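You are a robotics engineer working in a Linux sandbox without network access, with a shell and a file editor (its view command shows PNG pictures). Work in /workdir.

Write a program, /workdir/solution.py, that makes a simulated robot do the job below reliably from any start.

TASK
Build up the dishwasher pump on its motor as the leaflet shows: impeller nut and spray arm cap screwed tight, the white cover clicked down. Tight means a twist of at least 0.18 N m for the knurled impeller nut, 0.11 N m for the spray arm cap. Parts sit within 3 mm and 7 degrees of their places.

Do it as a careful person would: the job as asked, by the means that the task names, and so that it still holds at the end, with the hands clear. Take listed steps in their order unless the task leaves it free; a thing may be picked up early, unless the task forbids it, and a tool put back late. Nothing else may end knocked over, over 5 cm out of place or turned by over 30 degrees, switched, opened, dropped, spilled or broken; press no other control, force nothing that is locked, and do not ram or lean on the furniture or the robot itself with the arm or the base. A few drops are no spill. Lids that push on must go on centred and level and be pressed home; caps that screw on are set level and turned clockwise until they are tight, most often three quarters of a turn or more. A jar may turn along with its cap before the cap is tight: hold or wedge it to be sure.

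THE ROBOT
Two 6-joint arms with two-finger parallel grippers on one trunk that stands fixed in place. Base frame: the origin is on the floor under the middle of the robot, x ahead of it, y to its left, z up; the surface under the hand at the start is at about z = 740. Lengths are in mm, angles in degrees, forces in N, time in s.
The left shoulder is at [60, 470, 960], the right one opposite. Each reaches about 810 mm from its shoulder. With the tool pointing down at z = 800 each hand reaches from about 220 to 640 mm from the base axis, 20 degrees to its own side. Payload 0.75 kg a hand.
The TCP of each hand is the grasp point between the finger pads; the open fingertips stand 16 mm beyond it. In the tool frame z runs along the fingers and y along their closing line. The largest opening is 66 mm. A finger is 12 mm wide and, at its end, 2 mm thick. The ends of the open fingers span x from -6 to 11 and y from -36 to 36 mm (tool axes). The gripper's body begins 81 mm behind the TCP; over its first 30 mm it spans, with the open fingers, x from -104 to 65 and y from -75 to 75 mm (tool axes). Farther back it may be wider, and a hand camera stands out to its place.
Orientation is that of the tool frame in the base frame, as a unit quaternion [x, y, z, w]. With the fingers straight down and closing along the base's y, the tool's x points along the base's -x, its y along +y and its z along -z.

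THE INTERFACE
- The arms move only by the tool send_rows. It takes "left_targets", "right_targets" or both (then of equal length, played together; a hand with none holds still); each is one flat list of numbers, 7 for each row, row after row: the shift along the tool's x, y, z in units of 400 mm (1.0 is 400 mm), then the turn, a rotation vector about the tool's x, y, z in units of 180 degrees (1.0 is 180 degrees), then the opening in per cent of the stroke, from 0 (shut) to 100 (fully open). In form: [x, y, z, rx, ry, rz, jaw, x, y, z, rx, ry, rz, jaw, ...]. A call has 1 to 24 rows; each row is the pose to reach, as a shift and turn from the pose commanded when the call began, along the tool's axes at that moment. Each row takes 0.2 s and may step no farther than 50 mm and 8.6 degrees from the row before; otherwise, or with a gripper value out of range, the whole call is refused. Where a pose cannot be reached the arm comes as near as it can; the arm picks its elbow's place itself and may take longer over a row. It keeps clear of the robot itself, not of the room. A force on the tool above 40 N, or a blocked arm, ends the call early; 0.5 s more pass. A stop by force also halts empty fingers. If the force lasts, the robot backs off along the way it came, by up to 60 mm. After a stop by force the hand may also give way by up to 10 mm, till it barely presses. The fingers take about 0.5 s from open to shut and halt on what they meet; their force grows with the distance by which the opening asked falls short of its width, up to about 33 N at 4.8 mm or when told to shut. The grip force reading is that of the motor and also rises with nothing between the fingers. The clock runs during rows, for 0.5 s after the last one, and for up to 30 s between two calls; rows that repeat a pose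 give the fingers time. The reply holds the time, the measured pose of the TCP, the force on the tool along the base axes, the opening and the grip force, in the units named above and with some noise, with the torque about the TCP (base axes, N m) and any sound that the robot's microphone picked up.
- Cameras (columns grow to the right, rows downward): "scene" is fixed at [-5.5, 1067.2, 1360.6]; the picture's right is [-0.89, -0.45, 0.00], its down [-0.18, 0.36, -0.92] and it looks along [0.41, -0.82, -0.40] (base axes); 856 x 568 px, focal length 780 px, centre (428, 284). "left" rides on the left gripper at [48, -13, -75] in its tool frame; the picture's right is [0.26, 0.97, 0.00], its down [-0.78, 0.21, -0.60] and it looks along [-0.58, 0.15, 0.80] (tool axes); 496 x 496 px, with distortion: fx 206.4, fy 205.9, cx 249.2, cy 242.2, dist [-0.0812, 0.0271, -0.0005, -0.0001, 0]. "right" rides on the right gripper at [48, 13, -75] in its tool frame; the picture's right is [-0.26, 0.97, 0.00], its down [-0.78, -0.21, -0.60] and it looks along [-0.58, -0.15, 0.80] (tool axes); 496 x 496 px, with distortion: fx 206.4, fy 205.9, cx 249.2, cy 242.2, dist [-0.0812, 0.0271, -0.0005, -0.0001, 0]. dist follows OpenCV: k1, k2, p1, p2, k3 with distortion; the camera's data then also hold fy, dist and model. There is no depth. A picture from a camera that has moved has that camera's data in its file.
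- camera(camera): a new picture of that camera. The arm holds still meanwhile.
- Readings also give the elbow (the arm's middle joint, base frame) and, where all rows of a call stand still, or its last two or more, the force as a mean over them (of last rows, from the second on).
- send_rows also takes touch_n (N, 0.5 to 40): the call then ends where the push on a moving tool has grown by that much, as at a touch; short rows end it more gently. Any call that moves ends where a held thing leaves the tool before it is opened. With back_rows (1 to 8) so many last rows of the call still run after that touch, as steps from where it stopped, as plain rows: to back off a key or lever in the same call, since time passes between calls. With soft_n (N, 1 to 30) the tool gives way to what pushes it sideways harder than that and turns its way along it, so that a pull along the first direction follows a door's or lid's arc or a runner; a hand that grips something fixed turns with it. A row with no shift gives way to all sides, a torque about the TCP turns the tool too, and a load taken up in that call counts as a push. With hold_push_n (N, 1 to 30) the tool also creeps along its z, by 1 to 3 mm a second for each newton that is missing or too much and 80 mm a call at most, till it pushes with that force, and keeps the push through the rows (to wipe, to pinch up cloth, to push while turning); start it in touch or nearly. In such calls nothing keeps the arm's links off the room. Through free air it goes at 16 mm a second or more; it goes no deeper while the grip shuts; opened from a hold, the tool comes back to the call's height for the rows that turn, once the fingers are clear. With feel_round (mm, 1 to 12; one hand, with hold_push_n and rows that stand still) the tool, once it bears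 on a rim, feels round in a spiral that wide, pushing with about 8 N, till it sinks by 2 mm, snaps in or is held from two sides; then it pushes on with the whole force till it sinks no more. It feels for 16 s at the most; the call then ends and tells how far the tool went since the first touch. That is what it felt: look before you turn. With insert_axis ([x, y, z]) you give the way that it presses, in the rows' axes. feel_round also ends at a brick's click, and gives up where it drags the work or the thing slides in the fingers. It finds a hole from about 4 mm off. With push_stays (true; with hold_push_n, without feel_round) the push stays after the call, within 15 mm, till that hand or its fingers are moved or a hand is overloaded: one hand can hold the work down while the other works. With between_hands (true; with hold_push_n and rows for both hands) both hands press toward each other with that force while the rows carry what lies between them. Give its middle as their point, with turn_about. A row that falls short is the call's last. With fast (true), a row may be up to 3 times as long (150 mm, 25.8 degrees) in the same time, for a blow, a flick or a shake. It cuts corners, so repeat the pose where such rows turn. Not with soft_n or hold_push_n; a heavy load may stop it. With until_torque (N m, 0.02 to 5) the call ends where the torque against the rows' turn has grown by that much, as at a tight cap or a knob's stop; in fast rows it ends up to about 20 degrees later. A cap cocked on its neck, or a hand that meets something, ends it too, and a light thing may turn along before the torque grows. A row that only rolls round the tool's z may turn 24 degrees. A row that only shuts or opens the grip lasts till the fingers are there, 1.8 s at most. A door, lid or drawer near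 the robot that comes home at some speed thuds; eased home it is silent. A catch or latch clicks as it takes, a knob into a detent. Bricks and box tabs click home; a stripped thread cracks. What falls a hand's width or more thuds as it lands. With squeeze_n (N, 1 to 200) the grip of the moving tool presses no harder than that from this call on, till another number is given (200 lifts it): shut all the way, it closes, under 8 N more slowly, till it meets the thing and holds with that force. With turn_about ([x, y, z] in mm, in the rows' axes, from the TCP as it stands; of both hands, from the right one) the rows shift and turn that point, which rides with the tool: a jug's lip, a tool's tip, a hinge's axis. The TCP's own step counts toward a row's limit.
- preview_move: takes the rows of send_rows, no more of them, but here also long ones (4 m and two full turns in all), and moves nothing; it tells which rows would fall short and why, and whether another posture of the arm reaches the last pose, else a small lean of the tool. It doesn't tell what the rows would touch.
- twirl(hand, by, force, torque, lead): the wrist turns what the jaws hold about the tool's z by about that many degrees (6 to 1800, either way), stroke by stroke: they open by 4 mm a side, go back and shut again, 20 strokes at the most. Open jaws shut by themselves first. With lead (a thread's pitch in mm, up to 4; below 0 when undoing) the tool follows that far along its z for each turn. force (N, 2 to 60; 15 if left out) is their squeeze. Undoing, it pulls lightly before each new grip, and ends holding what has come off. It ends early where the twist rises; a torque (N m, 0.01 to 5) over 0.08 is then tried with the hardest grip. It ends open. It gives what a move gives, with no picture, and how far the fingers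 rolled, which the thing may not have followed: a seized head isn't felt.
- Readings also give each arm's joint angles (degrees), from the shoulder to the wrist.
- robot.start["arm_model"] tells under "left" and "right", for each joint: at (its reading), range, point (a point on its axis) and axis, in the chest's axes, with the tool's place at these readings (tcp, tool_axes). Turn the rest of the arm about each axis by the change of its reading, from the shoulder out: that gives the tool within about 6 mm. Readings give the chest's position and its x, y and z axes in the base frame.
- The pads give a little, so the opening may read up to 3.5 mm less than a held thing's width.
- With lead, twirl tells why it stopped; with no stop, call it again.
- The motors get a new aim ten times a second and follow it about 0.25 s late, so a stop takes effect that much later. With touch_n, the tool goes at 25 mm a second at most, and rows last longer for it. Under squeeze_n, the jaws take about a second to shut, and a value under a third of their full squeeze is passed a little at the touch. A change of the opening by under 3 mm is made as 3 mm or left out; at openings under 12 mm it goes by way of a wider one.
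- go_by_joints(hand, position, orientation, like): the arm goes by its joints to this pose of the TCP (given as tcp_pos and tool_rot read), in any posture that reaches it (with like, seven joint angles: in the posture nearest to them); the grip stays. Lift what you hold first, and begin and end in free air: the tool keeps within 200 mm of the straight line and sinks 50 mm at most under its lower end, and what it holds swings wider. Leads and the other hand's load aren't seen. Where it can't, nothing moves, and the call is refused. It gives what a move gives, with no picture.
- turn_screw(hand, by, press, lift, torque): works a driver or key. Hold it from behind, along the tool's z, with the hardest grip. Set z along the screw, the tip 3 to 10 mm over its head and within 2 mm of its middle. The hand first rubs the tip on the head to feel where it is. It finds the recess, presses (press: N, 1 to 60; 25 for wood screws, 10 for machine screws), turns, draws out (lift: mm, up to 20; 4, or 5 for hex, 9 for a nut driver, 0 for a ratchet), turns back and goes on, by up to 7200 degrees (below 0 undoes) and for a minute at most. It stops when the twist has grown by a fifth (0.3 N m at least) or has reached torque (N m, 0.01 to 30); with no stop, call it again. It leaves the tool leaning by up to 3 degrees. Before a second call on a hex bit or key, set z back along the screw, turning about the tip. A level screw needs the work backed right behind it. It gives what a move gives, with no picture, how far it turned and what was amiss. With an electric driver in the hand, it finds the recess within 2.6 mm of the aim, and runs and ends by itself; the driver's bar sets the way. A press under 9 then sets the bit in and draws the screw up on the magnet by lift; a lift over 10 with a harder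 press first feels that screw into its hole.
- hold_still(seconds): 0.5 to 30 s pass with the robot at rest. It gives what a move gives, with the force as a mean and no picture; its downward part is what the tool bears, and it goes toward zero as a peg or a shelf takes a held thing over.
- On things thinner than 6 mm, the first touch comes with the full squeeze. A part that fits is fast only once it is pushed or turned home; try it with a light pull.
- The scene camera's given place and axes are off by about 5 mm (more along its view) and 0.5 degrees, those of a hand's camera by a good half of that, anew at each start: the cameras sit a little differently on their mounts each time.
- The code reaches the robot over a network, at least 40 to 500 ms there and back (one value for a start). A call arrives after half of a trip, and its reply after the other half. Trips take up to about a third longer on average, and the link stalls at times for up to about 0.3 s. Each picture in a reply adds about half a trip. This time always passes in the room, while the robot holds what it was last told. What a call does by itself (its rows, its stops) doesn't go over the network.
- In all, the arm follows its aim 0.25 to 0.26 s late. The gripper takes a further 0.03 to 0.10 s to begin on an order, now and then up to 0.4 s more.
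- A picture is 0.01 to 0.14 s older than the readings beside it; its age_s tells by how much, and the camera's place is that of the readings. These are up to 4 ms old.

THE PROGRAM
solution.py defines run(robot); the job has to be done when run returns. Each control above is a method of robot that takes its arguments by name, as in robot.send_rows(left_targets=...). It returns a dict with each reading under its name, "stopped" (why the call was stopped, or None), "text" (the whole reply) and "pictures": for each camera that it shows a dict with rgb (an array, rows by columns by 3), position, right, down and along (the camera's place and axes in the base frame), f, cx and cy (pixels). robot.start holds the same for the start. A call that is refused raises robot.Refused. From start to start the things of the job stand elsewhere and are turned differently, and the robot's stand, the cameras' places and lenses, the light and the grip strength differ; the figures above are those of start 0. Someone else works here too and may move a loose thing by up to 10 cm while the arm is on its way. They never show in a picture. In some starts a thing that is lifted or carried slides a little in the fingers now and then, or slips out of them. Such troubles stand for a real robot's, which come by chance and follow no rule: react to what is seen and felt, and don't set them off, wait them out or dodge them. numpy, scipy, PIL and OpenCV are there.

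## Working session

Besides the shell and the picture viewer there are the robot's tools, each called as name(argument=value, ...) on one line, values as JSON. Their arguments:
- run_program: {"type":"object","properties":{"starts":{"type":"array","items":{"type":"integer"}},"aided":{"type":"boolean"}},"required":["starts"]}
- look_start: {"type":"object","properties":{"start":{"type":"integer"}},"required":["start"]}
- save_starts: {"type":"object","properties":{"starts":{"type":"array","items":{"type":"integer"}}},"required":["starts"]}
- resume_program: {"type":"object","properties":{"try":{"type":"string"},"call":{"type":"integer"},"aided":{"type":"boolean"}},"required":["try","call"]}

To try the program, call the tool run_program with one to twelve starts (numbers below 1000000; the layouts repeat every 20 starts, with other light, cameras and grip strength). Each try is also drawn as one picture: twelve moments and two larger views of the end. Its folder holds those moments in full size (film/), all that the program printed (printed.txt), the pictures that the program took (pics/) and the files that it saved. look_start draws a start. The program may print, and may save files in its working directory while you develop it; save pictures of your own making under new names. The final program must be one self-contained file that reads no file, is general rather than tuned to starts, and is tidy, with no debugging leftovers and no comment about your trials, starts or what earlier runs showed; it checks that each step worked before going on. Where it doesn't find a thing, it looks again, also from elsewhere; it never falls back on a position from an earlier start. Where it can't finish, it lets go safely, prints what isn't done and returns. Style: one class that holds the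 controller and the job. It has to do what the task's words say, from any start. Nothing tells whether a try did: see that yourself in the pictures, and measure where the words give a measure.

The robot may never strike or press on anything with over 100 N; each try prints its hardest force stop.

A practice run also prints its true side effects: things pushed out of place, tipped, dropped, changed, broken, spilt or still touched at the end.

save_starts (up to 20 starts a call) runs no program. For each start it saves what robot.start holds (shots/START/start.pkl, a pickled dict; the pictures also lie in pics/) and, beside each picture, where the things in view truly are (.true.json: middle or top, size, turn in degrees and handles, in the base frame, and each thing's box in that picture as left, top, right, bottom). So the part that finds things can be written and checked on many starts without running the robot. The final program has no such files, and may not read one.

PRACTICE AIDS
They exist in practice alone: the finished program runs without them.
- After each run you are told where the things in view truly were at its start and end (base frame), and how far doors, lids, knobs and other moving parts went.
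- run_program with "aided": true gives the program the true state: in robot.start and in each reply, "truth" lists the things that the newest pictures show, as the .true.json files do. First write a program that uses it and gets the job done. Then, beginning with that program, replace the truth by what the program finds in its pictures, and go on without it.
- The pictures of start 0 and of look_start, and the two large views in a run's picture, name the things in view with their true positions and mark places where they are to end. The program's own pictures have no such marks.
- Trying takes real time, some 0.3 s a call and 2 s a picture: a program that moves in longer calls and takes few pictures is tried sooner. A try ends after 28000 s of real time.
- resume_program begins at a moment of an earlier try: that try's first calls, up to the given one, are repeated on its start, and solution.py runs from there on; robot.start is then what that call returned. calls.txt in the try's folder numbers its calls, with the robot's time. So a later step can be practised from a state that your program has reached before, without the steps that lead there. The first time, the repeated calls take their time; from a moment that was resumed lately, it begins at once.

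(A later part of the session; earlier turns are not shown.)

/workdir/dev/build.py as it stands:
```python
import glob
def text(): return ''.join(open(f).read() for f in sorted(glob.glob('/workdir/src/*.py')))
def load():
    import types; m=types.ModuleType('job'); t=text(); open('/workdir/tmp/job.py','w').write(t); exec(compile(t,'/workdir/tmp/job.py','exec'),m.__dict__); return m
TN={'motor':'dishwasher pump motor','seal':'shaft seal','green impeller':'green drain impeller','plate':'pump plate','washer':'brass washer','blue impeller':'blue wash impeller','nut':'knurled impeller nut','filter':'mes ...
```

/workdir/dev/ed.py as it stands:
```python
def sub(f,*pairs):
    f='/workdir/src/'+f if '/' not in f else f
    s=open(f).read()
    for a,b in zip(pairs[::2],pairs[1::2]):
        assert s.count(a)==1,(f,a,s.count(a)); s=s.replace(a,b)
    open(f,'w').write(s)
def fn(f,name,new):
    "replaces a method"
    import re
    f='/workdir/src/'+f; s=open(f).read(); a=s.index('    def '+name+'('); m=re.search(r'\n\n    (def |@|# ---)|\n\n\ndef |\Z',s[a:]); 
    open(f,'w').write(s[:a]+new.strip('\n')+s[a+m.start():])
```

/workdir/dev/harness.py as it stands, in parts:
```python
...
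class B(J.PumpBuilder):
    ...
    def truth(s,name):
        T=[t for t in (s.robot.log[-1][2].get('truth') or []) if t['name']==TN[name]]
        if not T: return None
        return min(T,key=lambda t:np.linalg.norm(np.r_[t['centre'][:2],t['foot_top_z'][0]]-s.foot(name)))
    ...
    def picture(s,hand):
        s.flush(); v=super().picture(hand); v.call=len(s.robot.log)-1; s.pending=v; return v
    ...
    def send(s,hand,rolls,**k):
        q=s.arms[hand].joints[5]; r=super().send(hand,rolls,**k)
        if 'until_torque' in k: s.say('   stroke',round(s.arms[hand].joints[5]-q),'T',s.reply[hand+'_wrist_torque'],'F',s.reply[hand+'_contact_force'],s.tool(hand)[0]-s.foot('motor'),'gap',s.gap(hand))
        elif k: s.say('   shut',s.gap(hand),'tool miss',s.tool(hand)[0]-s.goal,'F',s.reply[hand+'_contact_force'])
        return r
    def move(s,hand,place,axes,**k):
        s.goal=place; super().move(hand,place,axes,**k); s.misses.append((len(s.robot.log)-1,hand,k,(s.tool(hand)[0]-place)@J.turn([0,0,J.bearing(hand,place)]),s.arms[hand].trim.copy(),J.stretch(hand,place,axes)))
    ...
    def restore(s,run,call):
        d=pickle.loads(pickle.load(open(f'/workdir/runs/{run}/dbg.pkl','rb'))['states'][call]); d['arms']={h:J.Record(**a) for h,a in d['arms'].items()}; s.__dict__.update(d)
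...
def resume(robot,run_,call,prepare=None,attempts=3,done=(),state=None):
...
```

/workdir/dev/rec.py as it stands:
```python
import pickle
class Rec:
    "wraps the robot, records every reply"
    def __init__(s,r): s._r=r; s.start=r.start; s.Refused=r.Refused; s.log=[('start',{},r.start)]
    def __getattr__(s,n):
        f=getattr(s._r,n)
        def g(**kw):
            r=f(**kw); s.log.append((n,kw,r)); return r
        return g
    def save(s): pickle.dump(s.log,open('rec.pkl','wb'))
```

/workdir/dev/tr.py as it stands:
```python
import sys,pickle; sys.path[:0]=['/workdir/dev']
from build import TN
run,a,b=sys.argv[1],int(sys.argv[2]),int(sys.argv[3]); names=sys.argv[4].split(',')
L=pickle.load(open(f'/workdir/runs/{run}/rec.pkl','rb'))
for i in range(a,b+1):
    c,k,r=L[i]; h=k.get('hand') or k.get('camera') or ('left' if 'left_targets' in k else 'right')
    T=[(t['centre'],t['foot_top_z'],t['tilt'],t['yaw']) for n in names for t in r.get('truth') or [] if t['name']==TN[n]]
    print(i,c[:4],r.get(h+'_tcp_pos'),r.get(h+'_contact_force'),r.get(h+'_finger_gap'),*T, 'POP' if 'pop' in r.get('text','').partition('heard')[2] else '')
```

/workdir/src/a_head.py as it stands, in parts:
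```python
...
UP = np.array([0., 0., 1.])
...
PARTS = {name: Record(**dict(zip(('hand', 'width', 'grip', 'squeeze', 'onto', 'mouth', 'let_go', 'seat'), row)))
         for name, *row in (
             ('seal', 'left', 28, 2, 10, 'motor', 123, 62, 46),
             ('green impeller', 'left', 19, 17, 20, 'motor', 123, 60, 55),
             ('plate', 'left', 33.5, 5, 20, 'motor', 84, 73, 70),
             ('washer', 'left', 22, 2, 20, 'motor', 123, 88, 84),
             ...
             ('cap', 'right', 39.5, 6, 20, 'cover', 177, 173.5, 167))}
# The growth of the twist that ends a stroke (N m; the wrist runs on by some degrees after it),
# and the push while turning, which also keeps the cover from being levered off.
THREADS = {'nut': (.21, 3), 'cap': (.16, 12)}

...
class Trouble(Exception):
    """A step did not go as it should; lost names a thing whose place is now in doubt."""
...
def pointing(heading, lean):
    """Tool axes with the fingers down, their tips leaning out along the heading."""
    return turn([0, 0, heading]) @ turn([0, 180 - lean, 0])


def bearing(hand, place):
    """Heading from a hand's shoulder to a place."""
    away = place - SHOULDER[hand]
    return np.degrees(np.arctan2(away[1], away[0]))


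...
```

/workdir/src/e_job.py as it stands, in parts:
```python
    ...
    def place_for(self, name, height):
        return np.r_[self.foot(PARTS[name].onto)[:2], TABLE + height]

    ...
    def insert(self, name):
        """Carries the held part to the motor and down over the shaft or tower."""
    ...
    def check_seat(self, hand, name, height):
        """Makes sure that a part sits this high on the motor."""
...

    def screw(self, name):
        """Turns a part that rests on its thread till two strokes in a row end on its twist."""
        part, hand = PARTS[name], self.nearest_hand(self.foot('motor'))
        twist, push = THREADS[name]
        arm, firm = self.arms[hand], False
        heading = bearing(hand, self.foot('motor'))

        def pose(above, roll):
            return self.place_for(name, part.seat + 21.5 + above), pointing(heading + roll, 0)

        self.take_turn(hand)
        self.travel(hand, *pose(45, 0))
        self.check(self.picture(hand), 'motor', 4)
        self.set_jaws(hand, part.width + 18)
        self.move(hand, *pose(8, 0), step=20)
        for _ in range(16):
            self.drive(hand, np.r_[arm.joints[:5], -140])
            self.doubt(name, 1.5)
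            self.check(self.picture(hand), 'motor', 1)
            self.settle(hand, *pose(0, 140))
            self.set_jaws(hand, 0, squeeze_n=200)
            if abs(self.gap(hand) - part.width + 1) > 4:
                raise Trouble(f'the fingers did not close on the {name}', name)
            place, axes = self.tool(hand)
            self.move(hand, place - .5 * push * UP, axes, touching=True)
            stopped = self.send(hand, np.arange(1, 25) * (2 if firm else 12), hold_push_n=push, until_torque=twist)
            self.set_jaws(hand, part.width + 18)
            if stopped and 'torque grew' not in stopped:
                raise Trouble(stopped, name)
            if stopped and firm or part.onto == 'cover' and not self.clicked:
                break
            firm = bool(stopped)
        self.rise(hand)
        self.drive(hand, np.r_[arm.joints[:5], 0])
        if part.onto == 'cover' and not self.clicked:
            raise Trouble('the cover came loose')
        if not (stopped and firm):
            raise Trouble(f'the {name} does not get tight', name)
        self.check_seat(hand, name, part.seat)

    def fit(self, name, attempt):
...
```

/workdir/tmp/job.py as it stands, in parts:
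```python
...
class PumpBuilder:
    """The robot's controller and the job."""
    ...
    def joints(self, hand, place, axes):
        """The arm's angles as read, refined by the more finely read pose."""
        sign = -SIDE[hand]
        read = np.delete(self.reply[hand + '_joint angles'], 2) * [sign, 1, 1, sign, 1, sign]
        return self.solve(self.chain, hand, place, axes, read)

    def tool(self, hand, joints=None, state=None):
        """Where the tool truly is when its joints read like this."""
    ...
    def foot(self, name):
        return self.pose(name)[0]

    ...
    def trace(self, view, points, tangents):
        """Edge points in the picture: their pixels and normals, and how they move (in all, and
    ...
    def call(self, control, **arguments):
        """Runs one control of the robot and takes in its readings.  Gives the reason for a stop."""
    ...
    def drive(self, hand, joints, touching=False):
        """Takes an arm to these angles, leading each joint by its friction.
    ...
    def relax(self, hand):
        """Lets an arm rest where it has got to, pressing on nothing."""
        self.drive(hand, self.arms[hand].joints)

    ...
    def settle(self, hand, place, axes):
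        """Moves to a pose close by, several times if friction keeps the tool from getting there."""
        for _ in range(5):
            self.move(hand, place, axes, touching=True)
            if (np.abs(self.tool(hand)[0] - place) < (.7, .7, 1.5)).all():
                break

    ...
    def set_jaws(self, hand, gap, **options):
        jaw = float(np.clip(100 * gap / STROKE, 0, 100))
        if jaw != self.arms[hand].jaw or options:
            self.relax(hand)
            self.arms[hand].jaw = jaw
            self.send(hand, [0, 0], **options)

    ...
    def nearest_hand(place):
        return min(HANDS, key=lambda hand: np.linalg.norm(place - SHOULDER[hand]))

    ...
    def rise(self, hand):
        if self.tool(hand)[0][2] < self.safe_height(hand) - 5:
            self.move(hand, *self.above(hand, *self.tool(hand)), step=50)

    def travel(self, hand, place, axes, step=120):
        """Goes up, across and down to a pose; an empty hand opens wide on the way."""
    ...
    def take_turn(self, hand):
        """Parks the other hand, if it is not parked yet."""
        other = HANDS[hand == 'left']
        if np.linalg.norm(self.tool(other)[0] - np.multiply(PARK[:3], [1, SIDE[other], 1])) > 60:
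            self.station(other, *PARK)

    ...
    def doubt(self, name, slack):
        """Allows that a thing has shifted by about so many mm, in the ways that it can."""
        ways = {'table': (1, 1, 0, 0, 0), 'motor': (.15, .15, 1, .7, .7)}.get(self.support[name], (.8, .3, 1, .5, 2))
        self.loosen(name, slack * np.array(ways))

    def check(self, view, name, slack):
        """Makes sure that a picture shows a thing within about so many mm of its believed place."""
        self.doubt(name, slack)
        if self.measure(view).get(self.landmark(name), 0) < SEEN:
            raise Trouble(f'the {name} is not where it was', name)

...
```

```bash
cd /workdir
cd dev; python - <<'E'
from ed import *
sub('a_head.py','''# The growth of the twist that ends a stroke (N m; the wrist runs on by some degrees after it),
# and the push while turning, which also keeps the cover from being levered off.
THREADS = {'nut': (.21, 3), 'cap': (.16, 12)}''','''# The growth of the twist that ends a stroke (N m; the wrist runs on by some degrees after it),
# the light squeeze with which the part is run down, and the long strokes that this takes.
THREADS = {'nut': (.21, 12, 8), 'cap': (.16, 5, 4)}''')
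fn('e_job.py','screw','''
    def screw(self, name):
        """Runs a part down its thread, then turns it till two strokes in a row end on its twist.

        The long strokes have a light grip, since a side force would pull the cover off its catch.
        """
        part, hand = PARTS[name], self.nearest_hand(self.foot('motor'))
        twist, light, long_strokes = THREADS[name]
        arm, firm, stops = self.arms[hand], False, 0
        heading = bearing(hand, self.foot('motor'))

        def pose(above, roll):
            return self.place_for(name, part.seat + 21.5 + above), pointing(heading + roll, 0)

        self.take_turn(hand)
        self.travel(hand, *pose(45, 0))
        self.check(self.picture(hand), 'motor', 4)
        self.set_jaws(hand, part.width + 18)
        self.move(hand, *pose(8, 0), step=20)
        for stroke in range(1, 2 * long_strokes + 10):
            self.drive(hand, np.r_[arm.joints[:5], -140])
            self.doubt(name, 1.5)
            self.check(self.picture(hand), 'motor', 1)
            self.settle(hand, *pose(0, 140))
            self.set_jaws(hand, 0, squeeze_n=200 if firm else light)
            if abs(self.gap(hand) - part.width + 1) > 4:
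                raise Trouble(f'the fingers did not close on the {name}', name)
            place, axes = self.tool(hand)
            self.move(hand, place - 3 * UP, axes, touching=True)
            stopped = self.send(hand, np.arange(1, 25) * (2 if firm else 12), until_torque=twist)
            self.set_jaws(hand, part.width + 18)
            if stopped and 'torque grew' not in stopped:
                raise Trouble(stopped, name)
            stops = stops + 1 if stopped and firm else 0
            if stops == 2 or part.onto == 'cover' and not self.clicked:
                break
            firm = bool(stopped) or (stroke >= long_strokes and not firm)
        self.rise(hand)
        self.drive(hand, np.r_[arm.joints[:5], 0])
        if part.onto == 'cover' and not self.clicked:
            raise Trouble('the cover came loose')
        if stops < 2:
            raise Trouble(f'the {name} does not get tight', name)
        self.check_seat(hand, name, part.seat)
''')
sub('/workdir/dev/harness.py',"""s.tool(hand)[0]-s.foot('motor'),'gap',s.gap(hand))""","""s.tool(hand)[0]-s.foot('motor'),'gap',s.gap(hand),'yaw',(s.truth(s.cur) or {}).get('yaw'))""")
E
cd ..; cat > solution.py <<'E'
import sys; sys.path.insert(0,'/workdir/dev'); import harness
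def run(robot): harness.resume(robot,'040_start0',379)
E
```

```text
(no output)
```

resume_program(try="040_start0", call=379, aided=true)

```text
start 0: the program crashed; ended at 321 s after 0 calls; force stops 0; side effects: none; picture: runs/042_start0/film.png
truly, at the start (base frame, mm): dishwasher pump motor middle [613.0, -53.0, 801.0], turned 12.0 degrees; shaft seal middle [410.0, 107.0, 748.0], turned -90.0 degrees; green drain impeller middle [420.0, 187.0, 758.0], turned -90.0 degrees; pump plate middle [435.0, 297.0, 750.0], turned -90.0 degrees; brass washer middle [480.0, 107.0, 748.0], turned -90.0 degrees; blue wash impeller middle [565.0, 137.0, 754.0], turned -90.0 degrees; mesh filter middle [609.0, 304.0, 766.0], turned -16.0 degrees; red bearing ring middle [498.0, -249.0, 748.0], turned -89.0 degrees; red bearing ring middle [464.0, -352.0, 748.0], turned 59.0 degrees; spray arm middle [532.0, -434.0, 753.0], turned 1.0 degrees; knurled impeller nut middle [645.0, 137.0, 750.0], turned -90.0 degrees; pump cover middle [609.0, -287.0, 795.0], turned -89.0 degrees; spray arm cap middle [419.0, -291.0, 757.0], turned -89.0 degrees; wide pump tray middle [525.0, 222.0, 746.0], turned -90.0 degrees; spray arm tray middle [530.0, -349.0, 746.0], turned -89.0 degrees
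truly, at the end (base frame, mm): dishwasher pump motor middle [394.0, -54.0, 801.0], turned 7.0 degrees; pump plate middle [394.0, -54.0, 816.0], turned -116.0 degrees; blue wash impeller middle [394.0, -54.0, 842.0], turned -114.0 degrees; mesh filter middle [609.0, 304.0, 766.0], turned -16.0 degrees; red bearing ring middle [498.0, -249.0, 748.0], turned -89.0 degrees; red bearing ring middle [464.0, -352.0, 748.0], turned 59.0 degrees; spray arm middle [532.0, -434.0, 753.0], turned 1.0 degrees; knurled impeller nut middle [394.0, -54.0, 865.0], turned -118.0 degrees; pump cover middle [609.0, -287.0, 795.0], turned -89.0 degrees; spray arm cap middle [419.0, -291.0, 757.0], turned -89.0 degrees; wide pump tray middle [525.0, 222.0, 746.0], turned -90.0 degrees; spray arm tray middle [530.0, -349.0, 746.0], turned -89.0 degrees; pump leaflet middle [814.0, -57.0, 873.0], turned -90.0 degrees
Traceback (most recent call last):
  File "/workdir/dev/harness.py", line 87, in run
    try: (job or B.run)(b)
         ~~~~~~~~~~~~~~^^^
  File "/workdir/dev/harness.py", line 95, in job
    b.restore(run_,state or call); skip=list(b.done)+list(done); b.done=[]; J.ATTEMPTS=attempts; b.states[call]=b.dump()
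    ~~~~~~~~~^^^^^^^^^^^^^^^^^^^^
  File "/workdir/dev/harness.py", line 53, in restore
    d=pickle.loads(pickle.load(open(f'/workdir/runs/{run}/dbg.pkl','rb'))['states'][call]); d['arms']={h:J.Record(**a) for h,a in d['arms'].items()}; s.__dict__.update(d)
                   ~~~~~~~~~~~~~~~~~~~~~~~~~~~~~~~~~~~~~~~~~~~~~~~~~~~~~~~~~~~~~~~~^^^^^^
KeyError: 379

Traceback (most recent call last):
  File "solution.py", line 2, in run
    def run(robot): harness.resume(robot,'040_start0',379)
                    ~~~~~~~~~~~~~~^^^^^^^^^^^^^^^^^^^^^^^^
  File "/workdir/dev/harness.py", line 99, in resume
    run(robot,job,call)
    ~~~^^^^^^^^^^^^^^^^
  File "/workdir/dev/harness.py", line 90, in run
    finally: finish(b)
             ~~~~~~^^^
  File "/workdir/dev/harness.py", line 84, in finish
    b.flush(); b.robot.save(); pickle.dump(dict(snaps=b.snaps,misses=b.misses,states=b.states,mounts={h:a.mount for h,a in b.arms.items()}),open('dbg.pkl','wb')); print('calls',len(b.robot.log),'clock',b.reply['clock'],'cpu',round(time.process_time()))
                                                                                                                           ^^^^^^
AttributeError: 'B' object has no attribute 'arms'
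```

```bash
cd /workdir/runs/042_start0; (sed -n '/screw nut/,/check_seat right nut/p' trace.txt;  sed -n '/screw cap/,$p' trace.txt) | grep -v shut | cut -c1-140
```

```text
(no output)
```

```bash
cd /workdir; sed -i 's/379/378/' solution.py; python dev/tr.py 040_start0 376 380 nut
```

```text
376 go_b [397.8, -41.8, 912.2] [0.7, 1.4, -2.0] 38.2 ([394.0, -54.0, 865.0], [859.0, 871.0], 0, -118.0) 
377 go_b [397.6, -41.8, 912.7] [-2.1, 2.2, -0.7] 38.2 ([394.0, -54.0, 865.0], [859.0, 871.0], 0, -118.0) 
378 send [398.2, -42.5, 913.2] [1.7, -2.5, 0.9] 66.1 ([394.0, -54.0, 865.0], [859.0, 871.0], 0, -118.0) 
379 came None None None ([394.0, -54.0, 865.0], [859.0, 871.0], 0, -118.0) 
380 go_b [377.8, 50.8, 931.4] [2.9, -4.0, 0.4] 66.1 ([394.0, -54.0, 865.0], [859.0, 871.0], 0, -118.0) 
```

resume_program(try="040_start0", call=378, aided=true)

```text
start 0: the program ran to its end; ended at 871 s after 514 calls; force stops 0; side effects: none; picture: runs/043_start0/film.png
truly, at the start (base frame, mm): dishwasher pump motor middle [613.0, -53.0, 801.0], turned 12.0 degrees; shaft seal middle [410.0, 107.0, 748.0], turned -90.0 degrees; green drain impeller middle [420.0, 187.0, 758.0], turned -90.0 degrees; pump plate middle [435.0, 297.0, 750.0], turned -90.0 degrees; brass washer middle [480.0, 107.0, 748.0], turned -90.0 degrees; blue wash impeller middle [565.0, 137.0, 754.0], turned -90.0 degrees; mesh filter middle [609.0, 304.0, 766.0], turned -16.0 degrees; red bearing ring middle [498.0, -249.0, 748.0], turned -89.0 degrees; red bearing ring middle [464.0, -352.0, 748.0], turned 59.0 degrees; spray arm middle [532.0, -434.0, 753.0], turned 1.0 degrees; knurled impeller nut middle [645.0, 137.0, 750.0], turned -90.0 degrees; pump cover middle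 [609.0, -287.0, 795.0], turned -89.0 degrees; spray arm cap middle [419.0, -291.0, 757.0], turned -89.0 degrees; wide pump tray middle [525.0, 222.0, 746.0], turned -90.0 degrees; spray arm tray middle [530.0, -349.0, 746.0], turned -89.0 degrees
truly, at the end (base frame, mm): dishwasher pump motor middle [394.0, -54.0, 801.0], turned 7.0 degrees; pump plate middle [394.0, -54.0, 816.0], turned -116.0 degrees; blue wash impeller middle [394.0, -54.0, 842.0], turned -115.0 degrees; mesh filter middle [394.0, -54.0, 809.0], turned -55.0 degrees; red bearing ring middle [394.0, -54.0, 902.0], turned -69.0 degrees; red bearing ring middle [394.0, -54.0, 876.0], turned 94.0 degrees; spray arm middle [394.0, -54.0, 889.0], turned 15.0 degrees; knurled impeller nut middle [394.0, -54.0, 858.0], turned -127.0 degrees; pump cover middle [394.0, -54.0, 865.0], turned -55.0 degrees; spray arm cap middle [394.0, -54.0, 920.0], turned -64.0 degrees; spray arm tray middle [530.0, -349.0, 746.0], turned -89.0 degrees; wide pump tray middle [525.0, 222.0, 746.0], turned -90.0 degrees
The pump is built up.
calls 893 clock 870.5 cpu 15
```

```bash
cd /workdir/runs/043_start0; (sed -n '/screw nut/,/check_seat right nut/p' trace.txt;  sed -n '/screw cap/,$p' trace.txt) | grep -v shut | cut -c1-140
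```

```text
[378] screw nut
[388]   0.3 -0.3 118.8 t0.1 (0 0 119 t0) .53 m.78 g65.7 Fz-1
[394]   0.5 -0.5 120.0 t0.9 (0 0 119 t0) .56 m.78 g43.7 Fz0
[399]    stroke 287 T [-0.01, 0.04, 0.01] F [-1.0, -0.1, 5.4] [  0.2   0.8 129.2] gap 24.7 yaw -48.0
[403]   0.6 -0.5 119.3 t1.0 (0 0 118 t0) .56 m.80 g43.7 Fz-1
[408]    stroke 287 T [0.04, 0.07, 0.02] F [0.7, 2.7, -0.6] [  0.4   3.7 129.9] gap 24.7 yaw 27.0
[412]   0.7 -0.5 118.4 t1.0 (0 0 117 t0) .60 m.78 g43.4 Fz-1
[418]    stroke 288 T [-0.05, 0.11, 0.04] F [0.9, 1.2, 8.5] [  0.3   1.  130.5] gap 24.7 yaw 99.0
[422]   0.9 -0.4 117.7 t1.7 (0 0 116 t0) .57 m.79 g43.7 Fz-0
[429]    stroke 287 T [-0.06, 0.07, 0.02] F [0.4, 0.9, 7.3] [  0.1   0.5 130.6] gap 25.4 yaw 174.0
[433]   1.0 -0.5 116.9 t1.6 (0 0 115 t0) .57 m.80 g43.4 Fz-1
[438]    stroke 287 T [0.09, 0.02, 0.02] F [-2.1, -0.5, 1.6] [  0.2   2.  127.5] gap 24.7 yaw -108.0
[442]   1.0 -0.5 115.8 t0.7 (0 0 114 t0) .60 m.79 g43.7 Fz0
[451]    stroke 287 T [-0.1, 0.07, 0.04] F [1.8, 0.9, 5.5] [  0.4   0.8 128.6] gap 25.4 yaw -33.0
[455]   1.0 -0.5 114.7 t0.6 (0 0 113 t0) .61 m.78 g43.4 Fz-0
[463]    stroke 287 T [-0.03, 0.12, 0.03] F [-0.5, -0.6, 6.1] [  0.3   1.1 129.5] gap 24.7 yaw 41.0
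[467]   1.1 -0.4 114.2 t1.0 (0 0 112 t0) .64 m.80 g43.7 Fz-1
[472]    stroke 287 T [-0.02, 0.03, 0.07] F [-1.8, 0.0, 2.1] [  0.2  -0.7 126.5] gap 25.6 yaw -123.0
[476]   1.1 -0.4 113.6 t0.9 (0 0 112 t0) .62 m.78 g43.4 Fz-0
[484]   STOP stopped in row 4 (right hand): the torque grew by the amount asked; the commanded pose is now the measured one []
[484]    stroke 6 T [0.15, -0.02, -0.04] F [-0.1, -1.6, 2.1] [  0.8   0.2 132.7] gap 24.1 yaw -127.0
[488]   1.1 -0.5 114.0 t0.9 (0 0 112 t0) .61 m.78 g43.2 Fz0
[494]   STOP stopped in row 4 (right hand): the torque grew by the amount asked; the commanded pose is now the measured one []
[494]    stroke 6 T [0.0, 0.04, -0.14] F [-1.0, -0.3, 2.1] [  1.7   0.6 131.6] gap 24.1 yaw -128.0
[498] check_seat right nut 112
[816] screw cap
[818]   -0.0 -0.1 173.2 t0.1 (0 0 173 t0) .73 m.73 g65.9 Fz-1
[824]   0.4 -0.0 171.9 t0.4 (0 0 173 t0) .52 m.80 g56.9 Fz0
[829]    stroke 288 T [-0.07, 0.1, 0.07] F [0.7, 1.0, 11.5] [  0.4   0.2 182.4] gap 38.5 yaw 9.0
[833]   0.6 0.0 170.9 t0.7 (0 0 171 t0) .50 m.81 g57.2 Fz-1
[842]    stroke 287 T [-0.07, 0.03, 0.04] F [0.9, 0.0, 0.0] [  0.4   0.7 182.3] gap 39.8 yaw 85.0
[846]   1.0 -0.1 169.5 t0.2 (0 0 170 t0) .54 m.79 g57.8 Fz1
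[851]    stroke 287 T [-0.07, 0.02, 0.04] F [0.6, 0.2, 4.2] [  0.4   1.1 183.9] gap 38.3 yaw 160.0
[855]   1.0 -0.1 168.4 t0.3 (0 0 168 t0) .61 m.79 g57.4 Fz-0
[860]   STOP stopped in row 21 (right hand): the torque grew by the amount asked; the commanded pose is now the measured on []
[860]    stroke 235 T [-0.04, 0.02, -0.11] F [1.4, 1.2, 2.7] [ -0.5   1.2 182.4] gap 38.5 yaw -57.0
[864]   0.9 -0.0 167.2 t0.4 (0 0 167 t0) .61 m.80 g57.4 Fz-1
[869]   STOP stopped in row 7 (right hand): the torque grew by the amount asked; the commanded pose is now the measured one []
[869]    stroke 8 T [-0.03, 0.06, 0.0] F [-0.7, -0.1, 1.5] [  0.2   0.7 190. ] gap 38.3 yaw -64.0
[873]   0.8 -0.1 167.0 t0.3 (0 0 167 t0) .65 m.80 g57.2 Fz-1
[880]   STOP stopped in row 3 (right hand): the torque grew by the amount asked; the commanded pose is now the measured one []
[880]    stroke 1 T [0.01, 0.03, -0.03] F [-0.3, -0.6, 2.0] [  0.3   0.8 187.9] gap 37.6 yaw -64.0
[884] check_seat right cap 167
[887]   -0.0 -0.2 166.9 t0.1 (0 0 167 t0) .75 m.75 g65.7 Fz0
```

```bash
cd /workdir; python dev/tr.py 043_start0 494 499 nut,motor; python dev/tr.py 043_start0 880 885 cap,cover;  cat > dev/x_torque.py <<'E'
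import sys; sys.path.insert(0,'/workdir/dev'); import harness
import numpy as np
J=harness.J
def curve(b,name,base,top):
    h='right'; b.cur=name; part=J.PARTS[name]; arm=b.arms[h]; head=J.bearing(h,b.foot('motor'))
    pose=lambda a:(b.place_for(name,part.seat+21.5+a),J.pointing(head+60,0))
    b.set_jaws(h,part.width+18); b.move(h,*pose(8),step=20); b.check(b.picture(h),'motor',1); b.settle(h,*pose(0)); b.set_jaws(h,0,squeeze_n=200)
    y=lambda n:(b.truth(n) or {}).get('yaw')
    b.say(name,'before',y(name),y(base),b.reply['right_grasp_force'])
    q=arm.joints.copy(); e=np.eye(6)[5]
    b.drive(h,q-25*e,True); b.say('undone',y(name),y(base),b.reply['right_wrist_torque'][2])
    for d in np.r_[-20:-8:4,-8:40:2]:
        b.drive(h,q+d*e,True); b.call('hold_still',seconds=.5); T=b.reply['right_wrist_torque'][2]
        b.say(d,'q6 %.1f'%(arm.joints[5]-q[5]),'T',T,'yaw',y(name),y(base))
        if T>top: break
    b.relax(h); b.set_jaws(h,part.width+18)
def make(run,call,name,base,top):
    def job(b): b.restore(run,call); curve(b,name,base,top)
    return lambda robot: harness.run(robot,job,call)
E
cat > solution.py <<'E'
import sys; sys.path.insert(0,'/workdir/dev'); import x_torque
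run=x_torque.make('043_start0',498,'nut','motor',.3)
E
```

```text
494 send [395.1, -51.0, 871.6] [-1.0, -0.3, 2.1] 24.1 ([394.0, -54.0, 858.0], [852.0, 864.0], 0, -128.0) ([394.0, -54.0, 801.0], [740.0, 863.0], 0, 7.0) 
495 go_b [395.0, -51.0, 871.7] [0.1, 0.8, -0.5] 24.1 ([394.0, -54.0, 858.0], [852.0, 864.0], 0, -127.0) ([394.0, -54.0, 801.0], [740.0, 863.0], 0, 7.0) 
496 send [395.3, -50.8, 871.7] [1.0, 0.7, -0.9] 43.0 ([394.0, -54.0, 858.0], [852.0, 864.0], 0, -127.0) ([394.0, -54.0, 801.0], [740.0, 863.0], 0, 7.0) 
497 go_b [395.9, -50.4, 909.8] [-0.2, 0.1, -0.6] 43.0 ([394.0, -54.0, 858.0], [852.0, 864.0], 0, -127.0) ([394.0, -54.0, 801.0], [740.0, 863.0], 0, 7.0) 
498 go_b [396.5, -50.0, 911.4] [0.0, 0.1, 0.1] 43.0 ([394.0, -54.0, 858.0], [852.0, 864.0], 0, -127.0) ([394.0, -54.0, 801.0], [740.0, 863.0], 0, 7.0) 
499 go_b [396.9, -49.6, 911.2] [2.2, 3.2, 0.7] 43.0 ([394.0, -54.0, 858.0], [852.0, 864.0], 0, -127.0) ([394.0, -54.0, 801.0], [740.0, 863.0], 0, 7.0) 
880 send [393.3, -51.3, 927.8] [-0.3, -0.6, 2.0] 37.6 ([394.0, -54.0, 920.0], [907.0, 934.0], 0, -64.0) ([394.0, -54.0, 865.0], [814.0, 916.0], 0, -55.0) 
881 go_b [393.3, -51.4, 927.9] [-1.0, -0.7, 0.3] 37.6 ([394.0, -54.0, 921.0], [907.0, 934.0], 0, -64.0) ([394.0, -54.0, 865.0], [814.0, 916.0], 0, -55.0) 
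882 send [393.0, -51.1, 928.0] [-0.2, -1.3, -0.6] 57.8 ([394.0, -54.0, 920.0], [907.0, 934.0], 0, -64.0) ([394.0, -54.0, 865.0], [814.0, 916.0], 0, -55.0) 
883 go_b [393.6, -50.8, 972.2] [1.2, 0.2, -1.2] 57.8 ([394.0, -54.0, 920.0], [907.0, 934.0], 0, -64.0) ([394.0, -54.0, 865.0], [814.0, 916.0], 0, -55.0) 
884 go_b [393.6, -50.4, 972.1] [2.9, 2.7, 1.0] 57.8 ([394.0, -54.0, 920.0], [907.0, 934.0], 0, -64.0) ([394.0, -54.0, 865.0], [814.0, 916.0], 0, -55.0) 
885 go_b [393.2, -50.4, 971.8] [-0.4, -2.5, -1.6] 57.8 ([394.0, -54.0, 920.0], [907.0, 934.0], 0, -64.0) ([394.0, -54.0, 865.0], [814.0, 916.0], 0, -55.0) 
```

resume_program(try="043_start0", call=498, aided=true)

```text
start 0: the program ran to its end; ended at 566 s after 64 calls; force stops 0; side effects: none; picture: runs/044_start0/film.png
truly, at the start (base frame, mm): dishwasher pump motor middle [613.0, -53.0, 801.0], turned 12.0 degrees; shaft seal middle [410.0, 107.0, 748.0], turned -90.0 degrees; green drain impeller middle [420.0, 187.0, 758.0], turned -90.0 degrees; pump plate middle [435.0, 297.0, 750.0], turned -90.0 degrees; brass washer middle [480.0, 107.0, 748.0], turned -90.0 degrees; blue wash impeller middle [565.0, 137.0, 754.0], turned -90.0 degrees; mesh filter middle [609.0, 304.0, 766.0], turned -16.0 degrees; red bearing ring middle [498.0, -249.0, 748.0], turned -89.0 degrees; red bearing ring middle [464.0, -352.0, 748.0], turned 59.0 degrees; spray arm middle [532.0, -434.0, 753.0], turned 1.0 degrees; knurled impeller nut middle [645.0, 137.0, 750.0], turned -90.0 degrees; pump cover middle [609.0, -287.0, 795.0], turned -89.0 degrees; spray arm cap middle [419.0, -291.0, 757.0], turned -89.0 degrees; wide pump tray middle [525.0, 222.0, 746.0], turned -90.0 degrees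; spray arm tray middle [530.0, -349.0, 746.0], turned -89.0 degrees
truly, at the end (base frame, mm): dishwasher pump motor middle [394.0, -54.0, 801.0], turned 6.0 degrees; pump plate middle [394.0, -53.0, 816.0], turned -117.0 degrees; blue wash impeller middle [394.0, -54.0, 842.0], turned -130.0 degrees; mesh filter middle [609.0, 304.0, 766.0], turned -16.0 degrees; red bearing ring middle [498.0, -249.0, 748.0], turned -89.0 degrees; red bearing ring middle [464.0, -352.0, 748.0], turned 59.0 degrees; spray arm middle [532.0, -434.0, 753.0], turned 1.0 degrees; knurled impeller nut middle [394.0, -54.0, 858.0], turned -142.0 degrees; pump cover middle [609.0, -287.0, 795.0], turned -89.0 degrees; spray arm cap middle [419.0, -291.0, 757.0], turned -89.0 degrees; wide pump tray middle [525.0, 222.0, 746.0], turned -90.0 degrees; spray arm tray middle [530.0, -349.0, 746.0], turned -89.0 degrees; pump leaflet middle [814.0, -57.0, 873.0], turned -90.0 degrees
calls 563 clock 565.6 cpu 1
```

```bash
cd /workdir; cat runs/044_start0/trace.txt | cut -c1-100; cat > solution.py <<'E'
import sys; sys.path.insert(0,'/workdir/dev'); import x_torque
run=x_torque.make('043_start0',884,'cap','cover',.26)
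E
```

```text
[501]   0.3 -0.5 112.6 t1.2 (0 0 112 t0) .44 m.76 g43.0 Fz2
[504]    shut 24.8 tool miss [ 0.1  0.5 -0.7] F [-1.9, -1.5, 0.3]
[504] nut before -127.0 7.0 32.9
[505] undone -103.0 7.0 -0.07
[507] -20 q6 -20.2 T 0.05 yaw -107.0 7.0
[509] -16 q6 -16.3 T 0.03 yaw -111.0 7.0
[511] -12 q6 -12.4 T 0.1 yaw -115.0 7.0
[513] -8 q6 -8.4 T 0.08 yaw -119.0 7.0
[515] -6 q6 -6.8 T 0.1 yaw -120.0 7.0
[517] -4 q6 -4.3 T 0.09 yaw -122.0 7.0
[519] -2 q6 -2.4 T 0.08 yaw -123.0 7.0
[521] 0 q6 -0.4 T 0.12 yaw -124.0 7.0
[523] 2 q6 1.5 T 0.09 yaw -125.0 7.0
[525] 4 q6 3.5 T 0.1 yaw -125.0 7.0
[527] 6 q6 5.6 T 0.08 yaw -125.0 7.0
[529] 8 q6 7.9 T 0.08 yaw -125.0 7.0
[531] 10 q6 10.0 T -0.04 yaw -125.0 7.0
[533] 12 q6 11.7 T 0.08 yaw -126.0 7.0
[535] 14 q6 13.4 T 0.14 yaw -127.0 7.0
[537] 16 q6 15.4 T 0.11 yaw -128.0 7.0
[539] 18 q6 17.5 T 0.15 yaw -130.0 7.0
[541] 20 q6 19.6 T 0.17 yaw -132.0 7.0
[543] 22 q6 21.3 T 0.16 yaw -133.0 7.0
[545] 24 q6 23.1 T 0.14 yaw -134.0 7.0
[547] 26 q6 25.0 T 0.2 yaw -135.0 7.0
[549] 28 q6 27.0 T 0.22 yaw -137.0 7.0
[551] 30 q6 29.0 T 0.24 yaw -138.0 7.0
[553] 32 q6 31.2 T 0.28 yaw -139.0 7.0
[555] 34 q6 32.9 T 0.25 yaw -140.0 7.0
[557] 36 q6 35.0 T 0.26 yaw -141.0 6.0
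[559] 38 q6 36.8 T 0.29 yaw -142.0 6.0
```

```bash
cd /workdir; cat > dev/x_torque.py <<'E'
import sys; sys.path.insert(0,'/workdir/dev'); import harness
import numpy as np
J=harness.J
def curve(b,name,base,tops):
    h='right'; b.cur=name; part=J.PARTS[name]; arm=b.arms[h]; head=J.bearing(h,b.foot('motor'))
    pose=lambda a:(b.place_for(name,part.seat+21.5+a),J.pointing(head+100,0))
    b.set_jaws(h,part.width+18); b.move(h,*pose(8),step=20); b.check(b.picture(h),'motor',1); b.settle(h,*pose(0)); b.set_jaws(h,0,squeeze_n=200)
    y=lambda n:(b.truth(n) or {}).get('yaw')
    b.say(name,'before',y(name),y(base),b.reply['right_grasp_force'])
    q=arm.joints.copy(); e=np.eye(6)[5]
    b.drive(h,q-30*e,True); b.say('undone',y(name),y(base),b.reply['right_wrist_torque'][2])
    for X in tops:
        b.relax(h); b.relax(h); T0=b.reply['right_wrist_torque'][2]; q6=arm.joints[5]
        r=J.PumpBuilder.send(b,h,np.arange(1,25)*1.5,until_torque=X)
        b.say(X,'T0',T0,'stop',bool(r),'turned %.1f'%(arm.joints[5]-q6),'T',b.reply['right_wrist_torque'][2],'yaw',y(name),y(base),'gap',b.gap(h))
        if not b.clicked and name=='cap' or 'crack' in b.reply['text']: break
    print(b.reply['text'][:900])
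    b.relax(h); b.set_jaws(h,part.width+18)
def make(run,call,name,base,top):
    def job(b): b.restore(run,call); curve(b,name,base,top)
    return lambda robot: harness.run(robot,job,call)
E
cat > solution.py <<'E'
import sys; sys.path.insert(0,'/workdir/dev'); import x_torque
run=x_torque.make('043_start0',498,'nut','motor',[.08,.08,.12,.12,.16,.16,.21,.21,.25,.25,.3,.3,.35,.35])
E
```

```text
(no output)
```

resume_program(try="043_start0", call=498, aided=true)

```text
start 0: the program ran to its end; ended at 562 s after 49 calls; force stops 0; side effects: washer nut is still touched; picture: runs/045_start0/film.png
truly, at the start (base frame, mm): dishwasher pump motor middle [613.0, -53.0, 801.0], turned 12.0 degrees; shaft seal middle [410.0, 107.0, 748.0], turned -90.0 degrees; green drain impeller middle [420.0, 187.0, 758.0], turned -90.0 degrees; pump plate middle [435.0, 297.0, 750.0], turned -90.0 degrees; brass washer middle [480.0, 107.0, 748.0], turned -90.0 degrees; blue wash impeller middle [565.0, 137.0, 754.0], turned -90.0 degrees; mesh filter middle [609.0, 304.0, 766.0], turned -16.0 degrees; red bearing ring middle [498.0, -249.0, 748.0], turned -89.0 degrees; red bearing ring middle [464.0, -352.0, 748.0], turned 59.0 degrees; spray arm middle [532.0, -434.0, 753.0], turned 1.0 degrees; knurled impeller nut middle [645.0, 137.0, 750.0], turned -90.0 degrees; pump cover middle [609.0, -287.0, 795.0], turned -89.0 degrees; spray arm cap middle [419.0, -291.0, 757.0], turned -89.0 degrees; wide pump tray middle [525.0, 222.0, 746.0], turned -90.0 degrees; spray arm tray middle [530.0, -349.0, 746.0], turned -89.0 degrees
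truly, at the end (base frame, mm): dishwasher pump motor middle [395.0, -53.0, 801.0], turned 7.0 degrees; pump plate middle [395.0, -52.0, 816.0], turned -116.0 degrees; blue wash impeller middle [395.0, -52.0, 842.0], turned -120.0 degrees; mesh filter middle [609.0, 304.0, 766.0], turned -16.0 degrees; red bearing ring middle [498.0, -249.0, 748.0], turned -89.0 degrees; red bearing ring middle [464.0, -352.0, 748.0], turned 59.0 degrees; spray arm middle [532.0, -434.0, 753.0], turned 1.0 degrees; pump cover middle [609.0, -287.0, 795.0], turned -89.0 degrees; spray arm cap middle [419.0, -291.0, 757.0], turned -89.0 degrees; spray arm tray middle [530.0, -349.0, 746.0], turned -89.0 degrees; wide pump tray middle [525.0, 222.0, 746.0], turned -90.0 degrees; pump leaflet middle [814.0, -57.0, 873.0], turned -90.0 degrees
calls 548 clock 562.2 cpu 1
```

```bash
cd /workdir; grep -v STOP runs/045_start0/trace.txt | cut -c1-100; cat > solution.py <<'E'
import sys; sys.path.insert(0,'/workdir/dev'); import x_torque
run=x_torque.make('043_start0',884,'cap','cover',[.06,.06,.08,.11,.11,.16,.16,.2,.2,.25,.25,.3,.3,.35,.35,.4,.45,.5])
E
```

```text
[503]   0.7 -0.6 113.4 t0.8 (0 0 112 t0) .49 m.75 g43.0 Fz0
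[506]    shut 24.5 tool miss [ 0.1  0.7 -0.2] F [0.8, 1.7, 0.7]
[506] nut before -128.0 7.0 33.1
[507] undone -103.0 7.0 -0.04
[510] 0.08 T0 0.01 stop True turned 9.9 T -0.03 yaw -113.0 7.0 gap 24.1
[513] 0.08 T0 0.0 stop True turned 2.1 T -0.12 yaw -115.0 7.0 gap 24.1
[516] 0.12 T0 0.09 stop True turned 7.5 T -0.04 yaw -122.0 7.0 gap 24.1
[519] 0.12 T0 0.04 stop True turned 1.4 T -0.15 yaw -124.0 7.0 gap 24.1
[522] 0.16 T0 0.0 stop True turned 2.1 T -0.2 yaw -126.0 7.0 gap 24.1
[525] 0.16 T0 0.0 stop True turned 2.0 T -0.22 yaw -127.0 7.0 gap 24.1
[528] 0.21 T0 0.03 stop True turned 3.0 T -0.09 yaw -130.0 7.0 gap 24.1
[531] 0.21 T0 0.02 stop True turned 1.5 T -0.18 yaw -131.0 7.0 gap 24.1
[534] 0.25 T0 0.03 stop True turned 2.1 T -0.17 yaw -132.0 7.0 gap 24.1
[537] 0.25 T0 0.01 stop True turned 1.5 T -0.18 yaw -133.0 7.0 gap 24.1
[540] 0.3 T0 0.05 stop True turned 3.1 T -0.04 yaw -133.0 7.0 gap 24.3
[543] 0.3 T0 0.03 stop True turned 2.0 T -0.08 yaw -135.0 7.0 gap 24.3
[546] 0.35 T0 0.06 stop False turned 35.5 T 0.07 yaw -137.0 6.0 gap 21.4
```

resume_program(try="043_start0", call=884, aided=true)

```text
start 0: the program ran to its end; ended at 930 s after 66 calls; force stops 0; side effects: none; picture: runs/046_start0/film.png
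truly, at the start (base frame, mm): dishwasher pump motor middle [613.0, -53.0, 801.0], turned 12.0 degrees; shaft seal middle [410.0, 107.0, 748.0], turned -90.0 degrees; green drain impeller middle [420.0, 187.0, 758.0], turned -90.0 degrees; pump plate middle [435.0, 297.0, 750.0], turned -90.0 degrees; brass washer middle [480.0, 107.0, 748.0], turned -90.0 degrees; blue wash impeller middle [565.0, 137.0, 754.0], turned -90.0 degrees; mesh filter middle [609.0, 304.0, 766.0], turned -16.0 degrees; red bearing ring middle [498.0, -249.0, 748.0], turned -89.0 degrees; red bearing ring middle [464.0, -352.0, 748.0], turned 59.0 degrees; spray arm middle [532.0, -434.0, 753.0], turned 1.0 degrees; knurled impeller nut middle [645.0, 137.0, 750.0], turned -90.0 degrees; pump cover middle [609.0, -287.0, 795.0], turned -89.0 degrees; spray arm cap middle [419.0, -291.0, 757.0], turned -89.0 degrees; wide pump tray middle [525.0, 222.0, 746.0], turned -90.0 degrees; spray arm tray middle [530.0, -349.0, 746.0], turned -89.0 degrees
truly, at the end (base frame, mm): dishwasher pump motor middle [394.0, -54.0, 801.0], turned 6.0 degrees; mesh filter middle [395.0, -55.0, 809.0], turned -56.0 degrees; red bearing ring middle [394.0, -54.0, 902.0], turned -151.0 degrees; spray arm middle [394.0, -55.0, 889.0], turned -21.0 degrees; pump cover middle [394.0, -54.0, 865.0], turned -56.0 degrees; spray arm cap middle [394.0, -54.0, 920.0], turned -58.0 degrees; wide pump tray middle [525.0, 222.0, 746.0], turned -90.0 degrees; spray arm tray middle [530.0, -349.0, 746.0], turned -89.0 degrees; pump leaflet middle [814.0, -57.0, 873.0], turned -90.0 degrees
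clock: 926.8
left_tcp_pos: [293.4, 417.9, 997.9]
left_tool_rot: [0.06, 0.984, -0.053, 0.159]
left_contact_force: [-0.7, 0.0, -0.4]
left_wrist_torque: [0.03, -0.03, -0.01]
left_finger_gap: 66.1
left_grasp_force: 0.1
left_joint angles: [9.1, -34.5, 0.0, 134.9, 4.8, 60.8, 0.5]
left_elbow: [-59.0, 489.0, 1241.0]
right_tcp_pos: [389.8, -48.3, 928.2]
right_tool_rot: [0.92, -0.391, -0.001, -0.01]
right_contact_force: [1.1, 2.1, 0.1]
right_wrist_torque: [-0.05, 0.07, -0.15]
right_finger_gap: 38.0
right_grasp_force: 29.5
right_joint angles: [51.8, 38.4, 0.0, 57.3, 0.4, 83.2, -82.3]
right_elbow: [204.1, -287.0, 1158.2]
right joints allow a turn about the tool's z of: [250.0, -90.0]
chest position: [0.0, 0.0, 960.0]
chest axes: [[1.0, 0.0, 0.0], [0.0, 1.0, 0.0], [0.0, 0.0, 1.0]]
stopped in row 4 (right hand): the torque grew by the amount asked; the commanded pose is now the measured one
calls 951 clock 929.6 cpu 1
```

```bash
cd /workdir; grep -v 'STOP.*\[\]' runs/046_start0/trace.txt | cut -c1-160
```

```text
[889]   0.3 -0.1 166.0 t0.4 (0 0 167 t0) .72 m.54 g57.2 Fz0
[892]    shut 38.9 tool miss [-0.4  0.6 -0.4] F [0.8, 1.7, -0.4]
[892] cap before -57.0 -56.0 33.1
[893] undone -28.0 -56.0 -0.03
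[896] 0.06 T0 -0.01 stop True turned 6.3 T -0.07 yaw -34.0 -56.0 gap 38.9
[899] 0.06 T0 0.0 stop True turned 1.4 T -0.12 yaw -35.0 -56.0 gap 38.9
[902] 0.08 T0 0.0 stop True turned 1.8 T -0.12 yaw -37.0 -56.0 gap 38.9
[905] 0.11 T0 -0.02 stop True turned 3.6 T -0.04 yaw -40.0 -56.0 gap 38.9
[908] 0.11 T0 -0.01 stop True turned 1.6 T -0.15 yaw -42.0 -56.0 gap 38.9
[911] 0.16 T0 -0.03 stop True turned 5.5 T -0.06 yaw -47.0 -56.0 gap 38.9
[914] 0.16 T0 -0.01 stop True turned 1.6 T -0.17 yaw -49.0 -56.0 gap 38.9
[917] 0.2 T0 -0.07 stop True turned 3.3 T -0.04 yaw -52.0 -56.0 gap 38.9
[920] 0.2 T0 -0.01 stop True turned 2.5 T -0.25 yaw -55.0 -56.0 gap 38.9
[923] 0.25 T0 -0.06 stop True turned 2.9 T 0.04 yaw -58.0 -56.0 gap 38.9
[926] 0.25 T0 0.0 stop True turned 1.0 T -0.14 yaw -57.0 -56.0 gap 38.9
[929] 0.3 T0 -0.06 stop True turned 0.8 T -0.05 yaw -57.0 -56.0 gap 38.9
[932] 0.3 T0 -0.02 stop True turned 1.3 T -0.16 yaw -57.0 -56.0 gap 38.7
[935] 0.35 T0 -0.11 stop True turned 11.0 T -0.2 yaw -58.0 -56.0 gap 37.8
[938] 0.35 T0 -0.02 stop True turned 1.1 T -0.1 yaw -58.0 -56.0 gap 37.6
[941] 0.4 T0 -0.05 stop True turned 1.0 T -0.16 yaw -58.0 -56.0 gap 37.8
[944] 0.45 T0 -0.02 stop True turned 0.8 T -0.03 yaw -58.0 -56.0 gap 37.8
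[947] 0.5 T0 0.06 stop True turned 1.1 T -0.15 yaw -58.0 -56.0 gap 38.0
```

```bash
cd /workdir
cd dev; python - <<'E'
from ed import *
sub('a_head.py','''# The growth of the twist that ends a stroke (N m; the wrist runs on by some degrees after it),
# the light squeeze with which the part is run down, and the long strokes that this takes.''','''# The twist that ends a stroke (N m), the light squeeze with which the part is run down its
# thread, and the long strokes that this takes.''')
fn('e_job.py','screw','''
    def stroke(self, hand, name, firm):
        """Grips a threaded part and turns it.  Gives whether its twist ended the stroke.

        A long stroke has a light grip, since a side force would pull the cover off its catch.
        A firm one is short, and after its stop it gives the part a few degrees more.
        """
        twist, light, _ = THREADS[name]
        self.set_jaws(hand, 0, squeeze_n=200 if firm else light)
        if abs(self.gap(hand) - PARTS[name].width + 1) > 4:
            raise Trouble(f'the fingers did not close on the {name}', name)
        place, axes = self.tool(hand)
        self.move(hand, place - 3 * UP, axes, touching=True)
        stopped = self.send(hand, np.arange(1, 25) * (2 if firm else 12), until_torque=twist)
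        if stopped and 'torque grew' not in stopped:
            raise Trouble(stopped, name)
        if stopped and firm:
            self.relax(hand)
            self.send(hand, np.arange(1, 5) * 1.5, until_torque=1.3 * twist)
        self.set_jaws(hand, PARTS[name].width + 18)
        return bool(stopped)

    def screw(self, name):
        """Runs a part down its thread, then turns it till two firm strokes in a row end on its twist."""
        part, hand = PARTS[name], self.nearest_hand(self.foot('motor'))
        arm, heading, long_strokes = self.arms[hand], bearing(hand, self.foot('motor')), THREADS[name][2]

        def pose(above, roll):
            return self.place_for(name, part.seat + 21.5 + above), pointing(heading + roll, 0)

        self.take_turn(hand)
        self.travel(hand, *pose(45, 0))
        self.check(self.picture(hand), 'motor', 4)
        self.set_jaws(hand, part.width + 18)
        self.move(hand, *pose(8, 0), step=20)
        firm, stops = False, 0
        for count in range(1, 2 * long_strokes + 10):
            self.drive(hand, np.r_[arm.joints[:5], -140])
            self.doubt(name, 1.5)
            self.check(self.picture(hand), 'motor', 1)
            self.settle(hand, *pose(0, 140))
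            stopped = self.stroke(hand, name, firm)
            stops = stops + 1 if stopped and firm else 0
            if stops == 2 or part.onto == 'cover' and not self.clicked:
                break
            firm = stopped or (count >= long_strokes and not firm)
        self.rise(hand)
        self.drive(hand, np.r_[arm.joints[:5], 0])
        if part.onto == 'cover' and not self.clicked:
            raise Trouble('the cover came loose')
        if stops < 2:
            raise Trouble(f'the {name} does not get tight', name)
        self.check_seat(hand, name, part.seat)
''')
E
cd ..; cat > solution.py <<'E'
import sys; sys.path.insert(0,'/workdir/dev'); import harness
harness.J.ATTEMPTS=4
from harness import run
E
cat > dev/sum.sh <<'E'
#!/bin/bash
# headline of runs: troubles with context, screw strokes
for d in "$@"; do echo "== $d"; f=/workdir/runs/$d/trace.txt; grep -E 'drag|TROUBLE|found|centre_cover|put_back|pop|SHIFT.*g[0-9]|thud|crack' $f | cut -c1-130; grep stroke $f | sed -E 's/.*stroke (-?[0-9]+) .*yaw (.*)/\1:\2/' | tr '\n' ' '; echo; done
E
chmod +x dev/sum.sh
```

```text
(no output)
```

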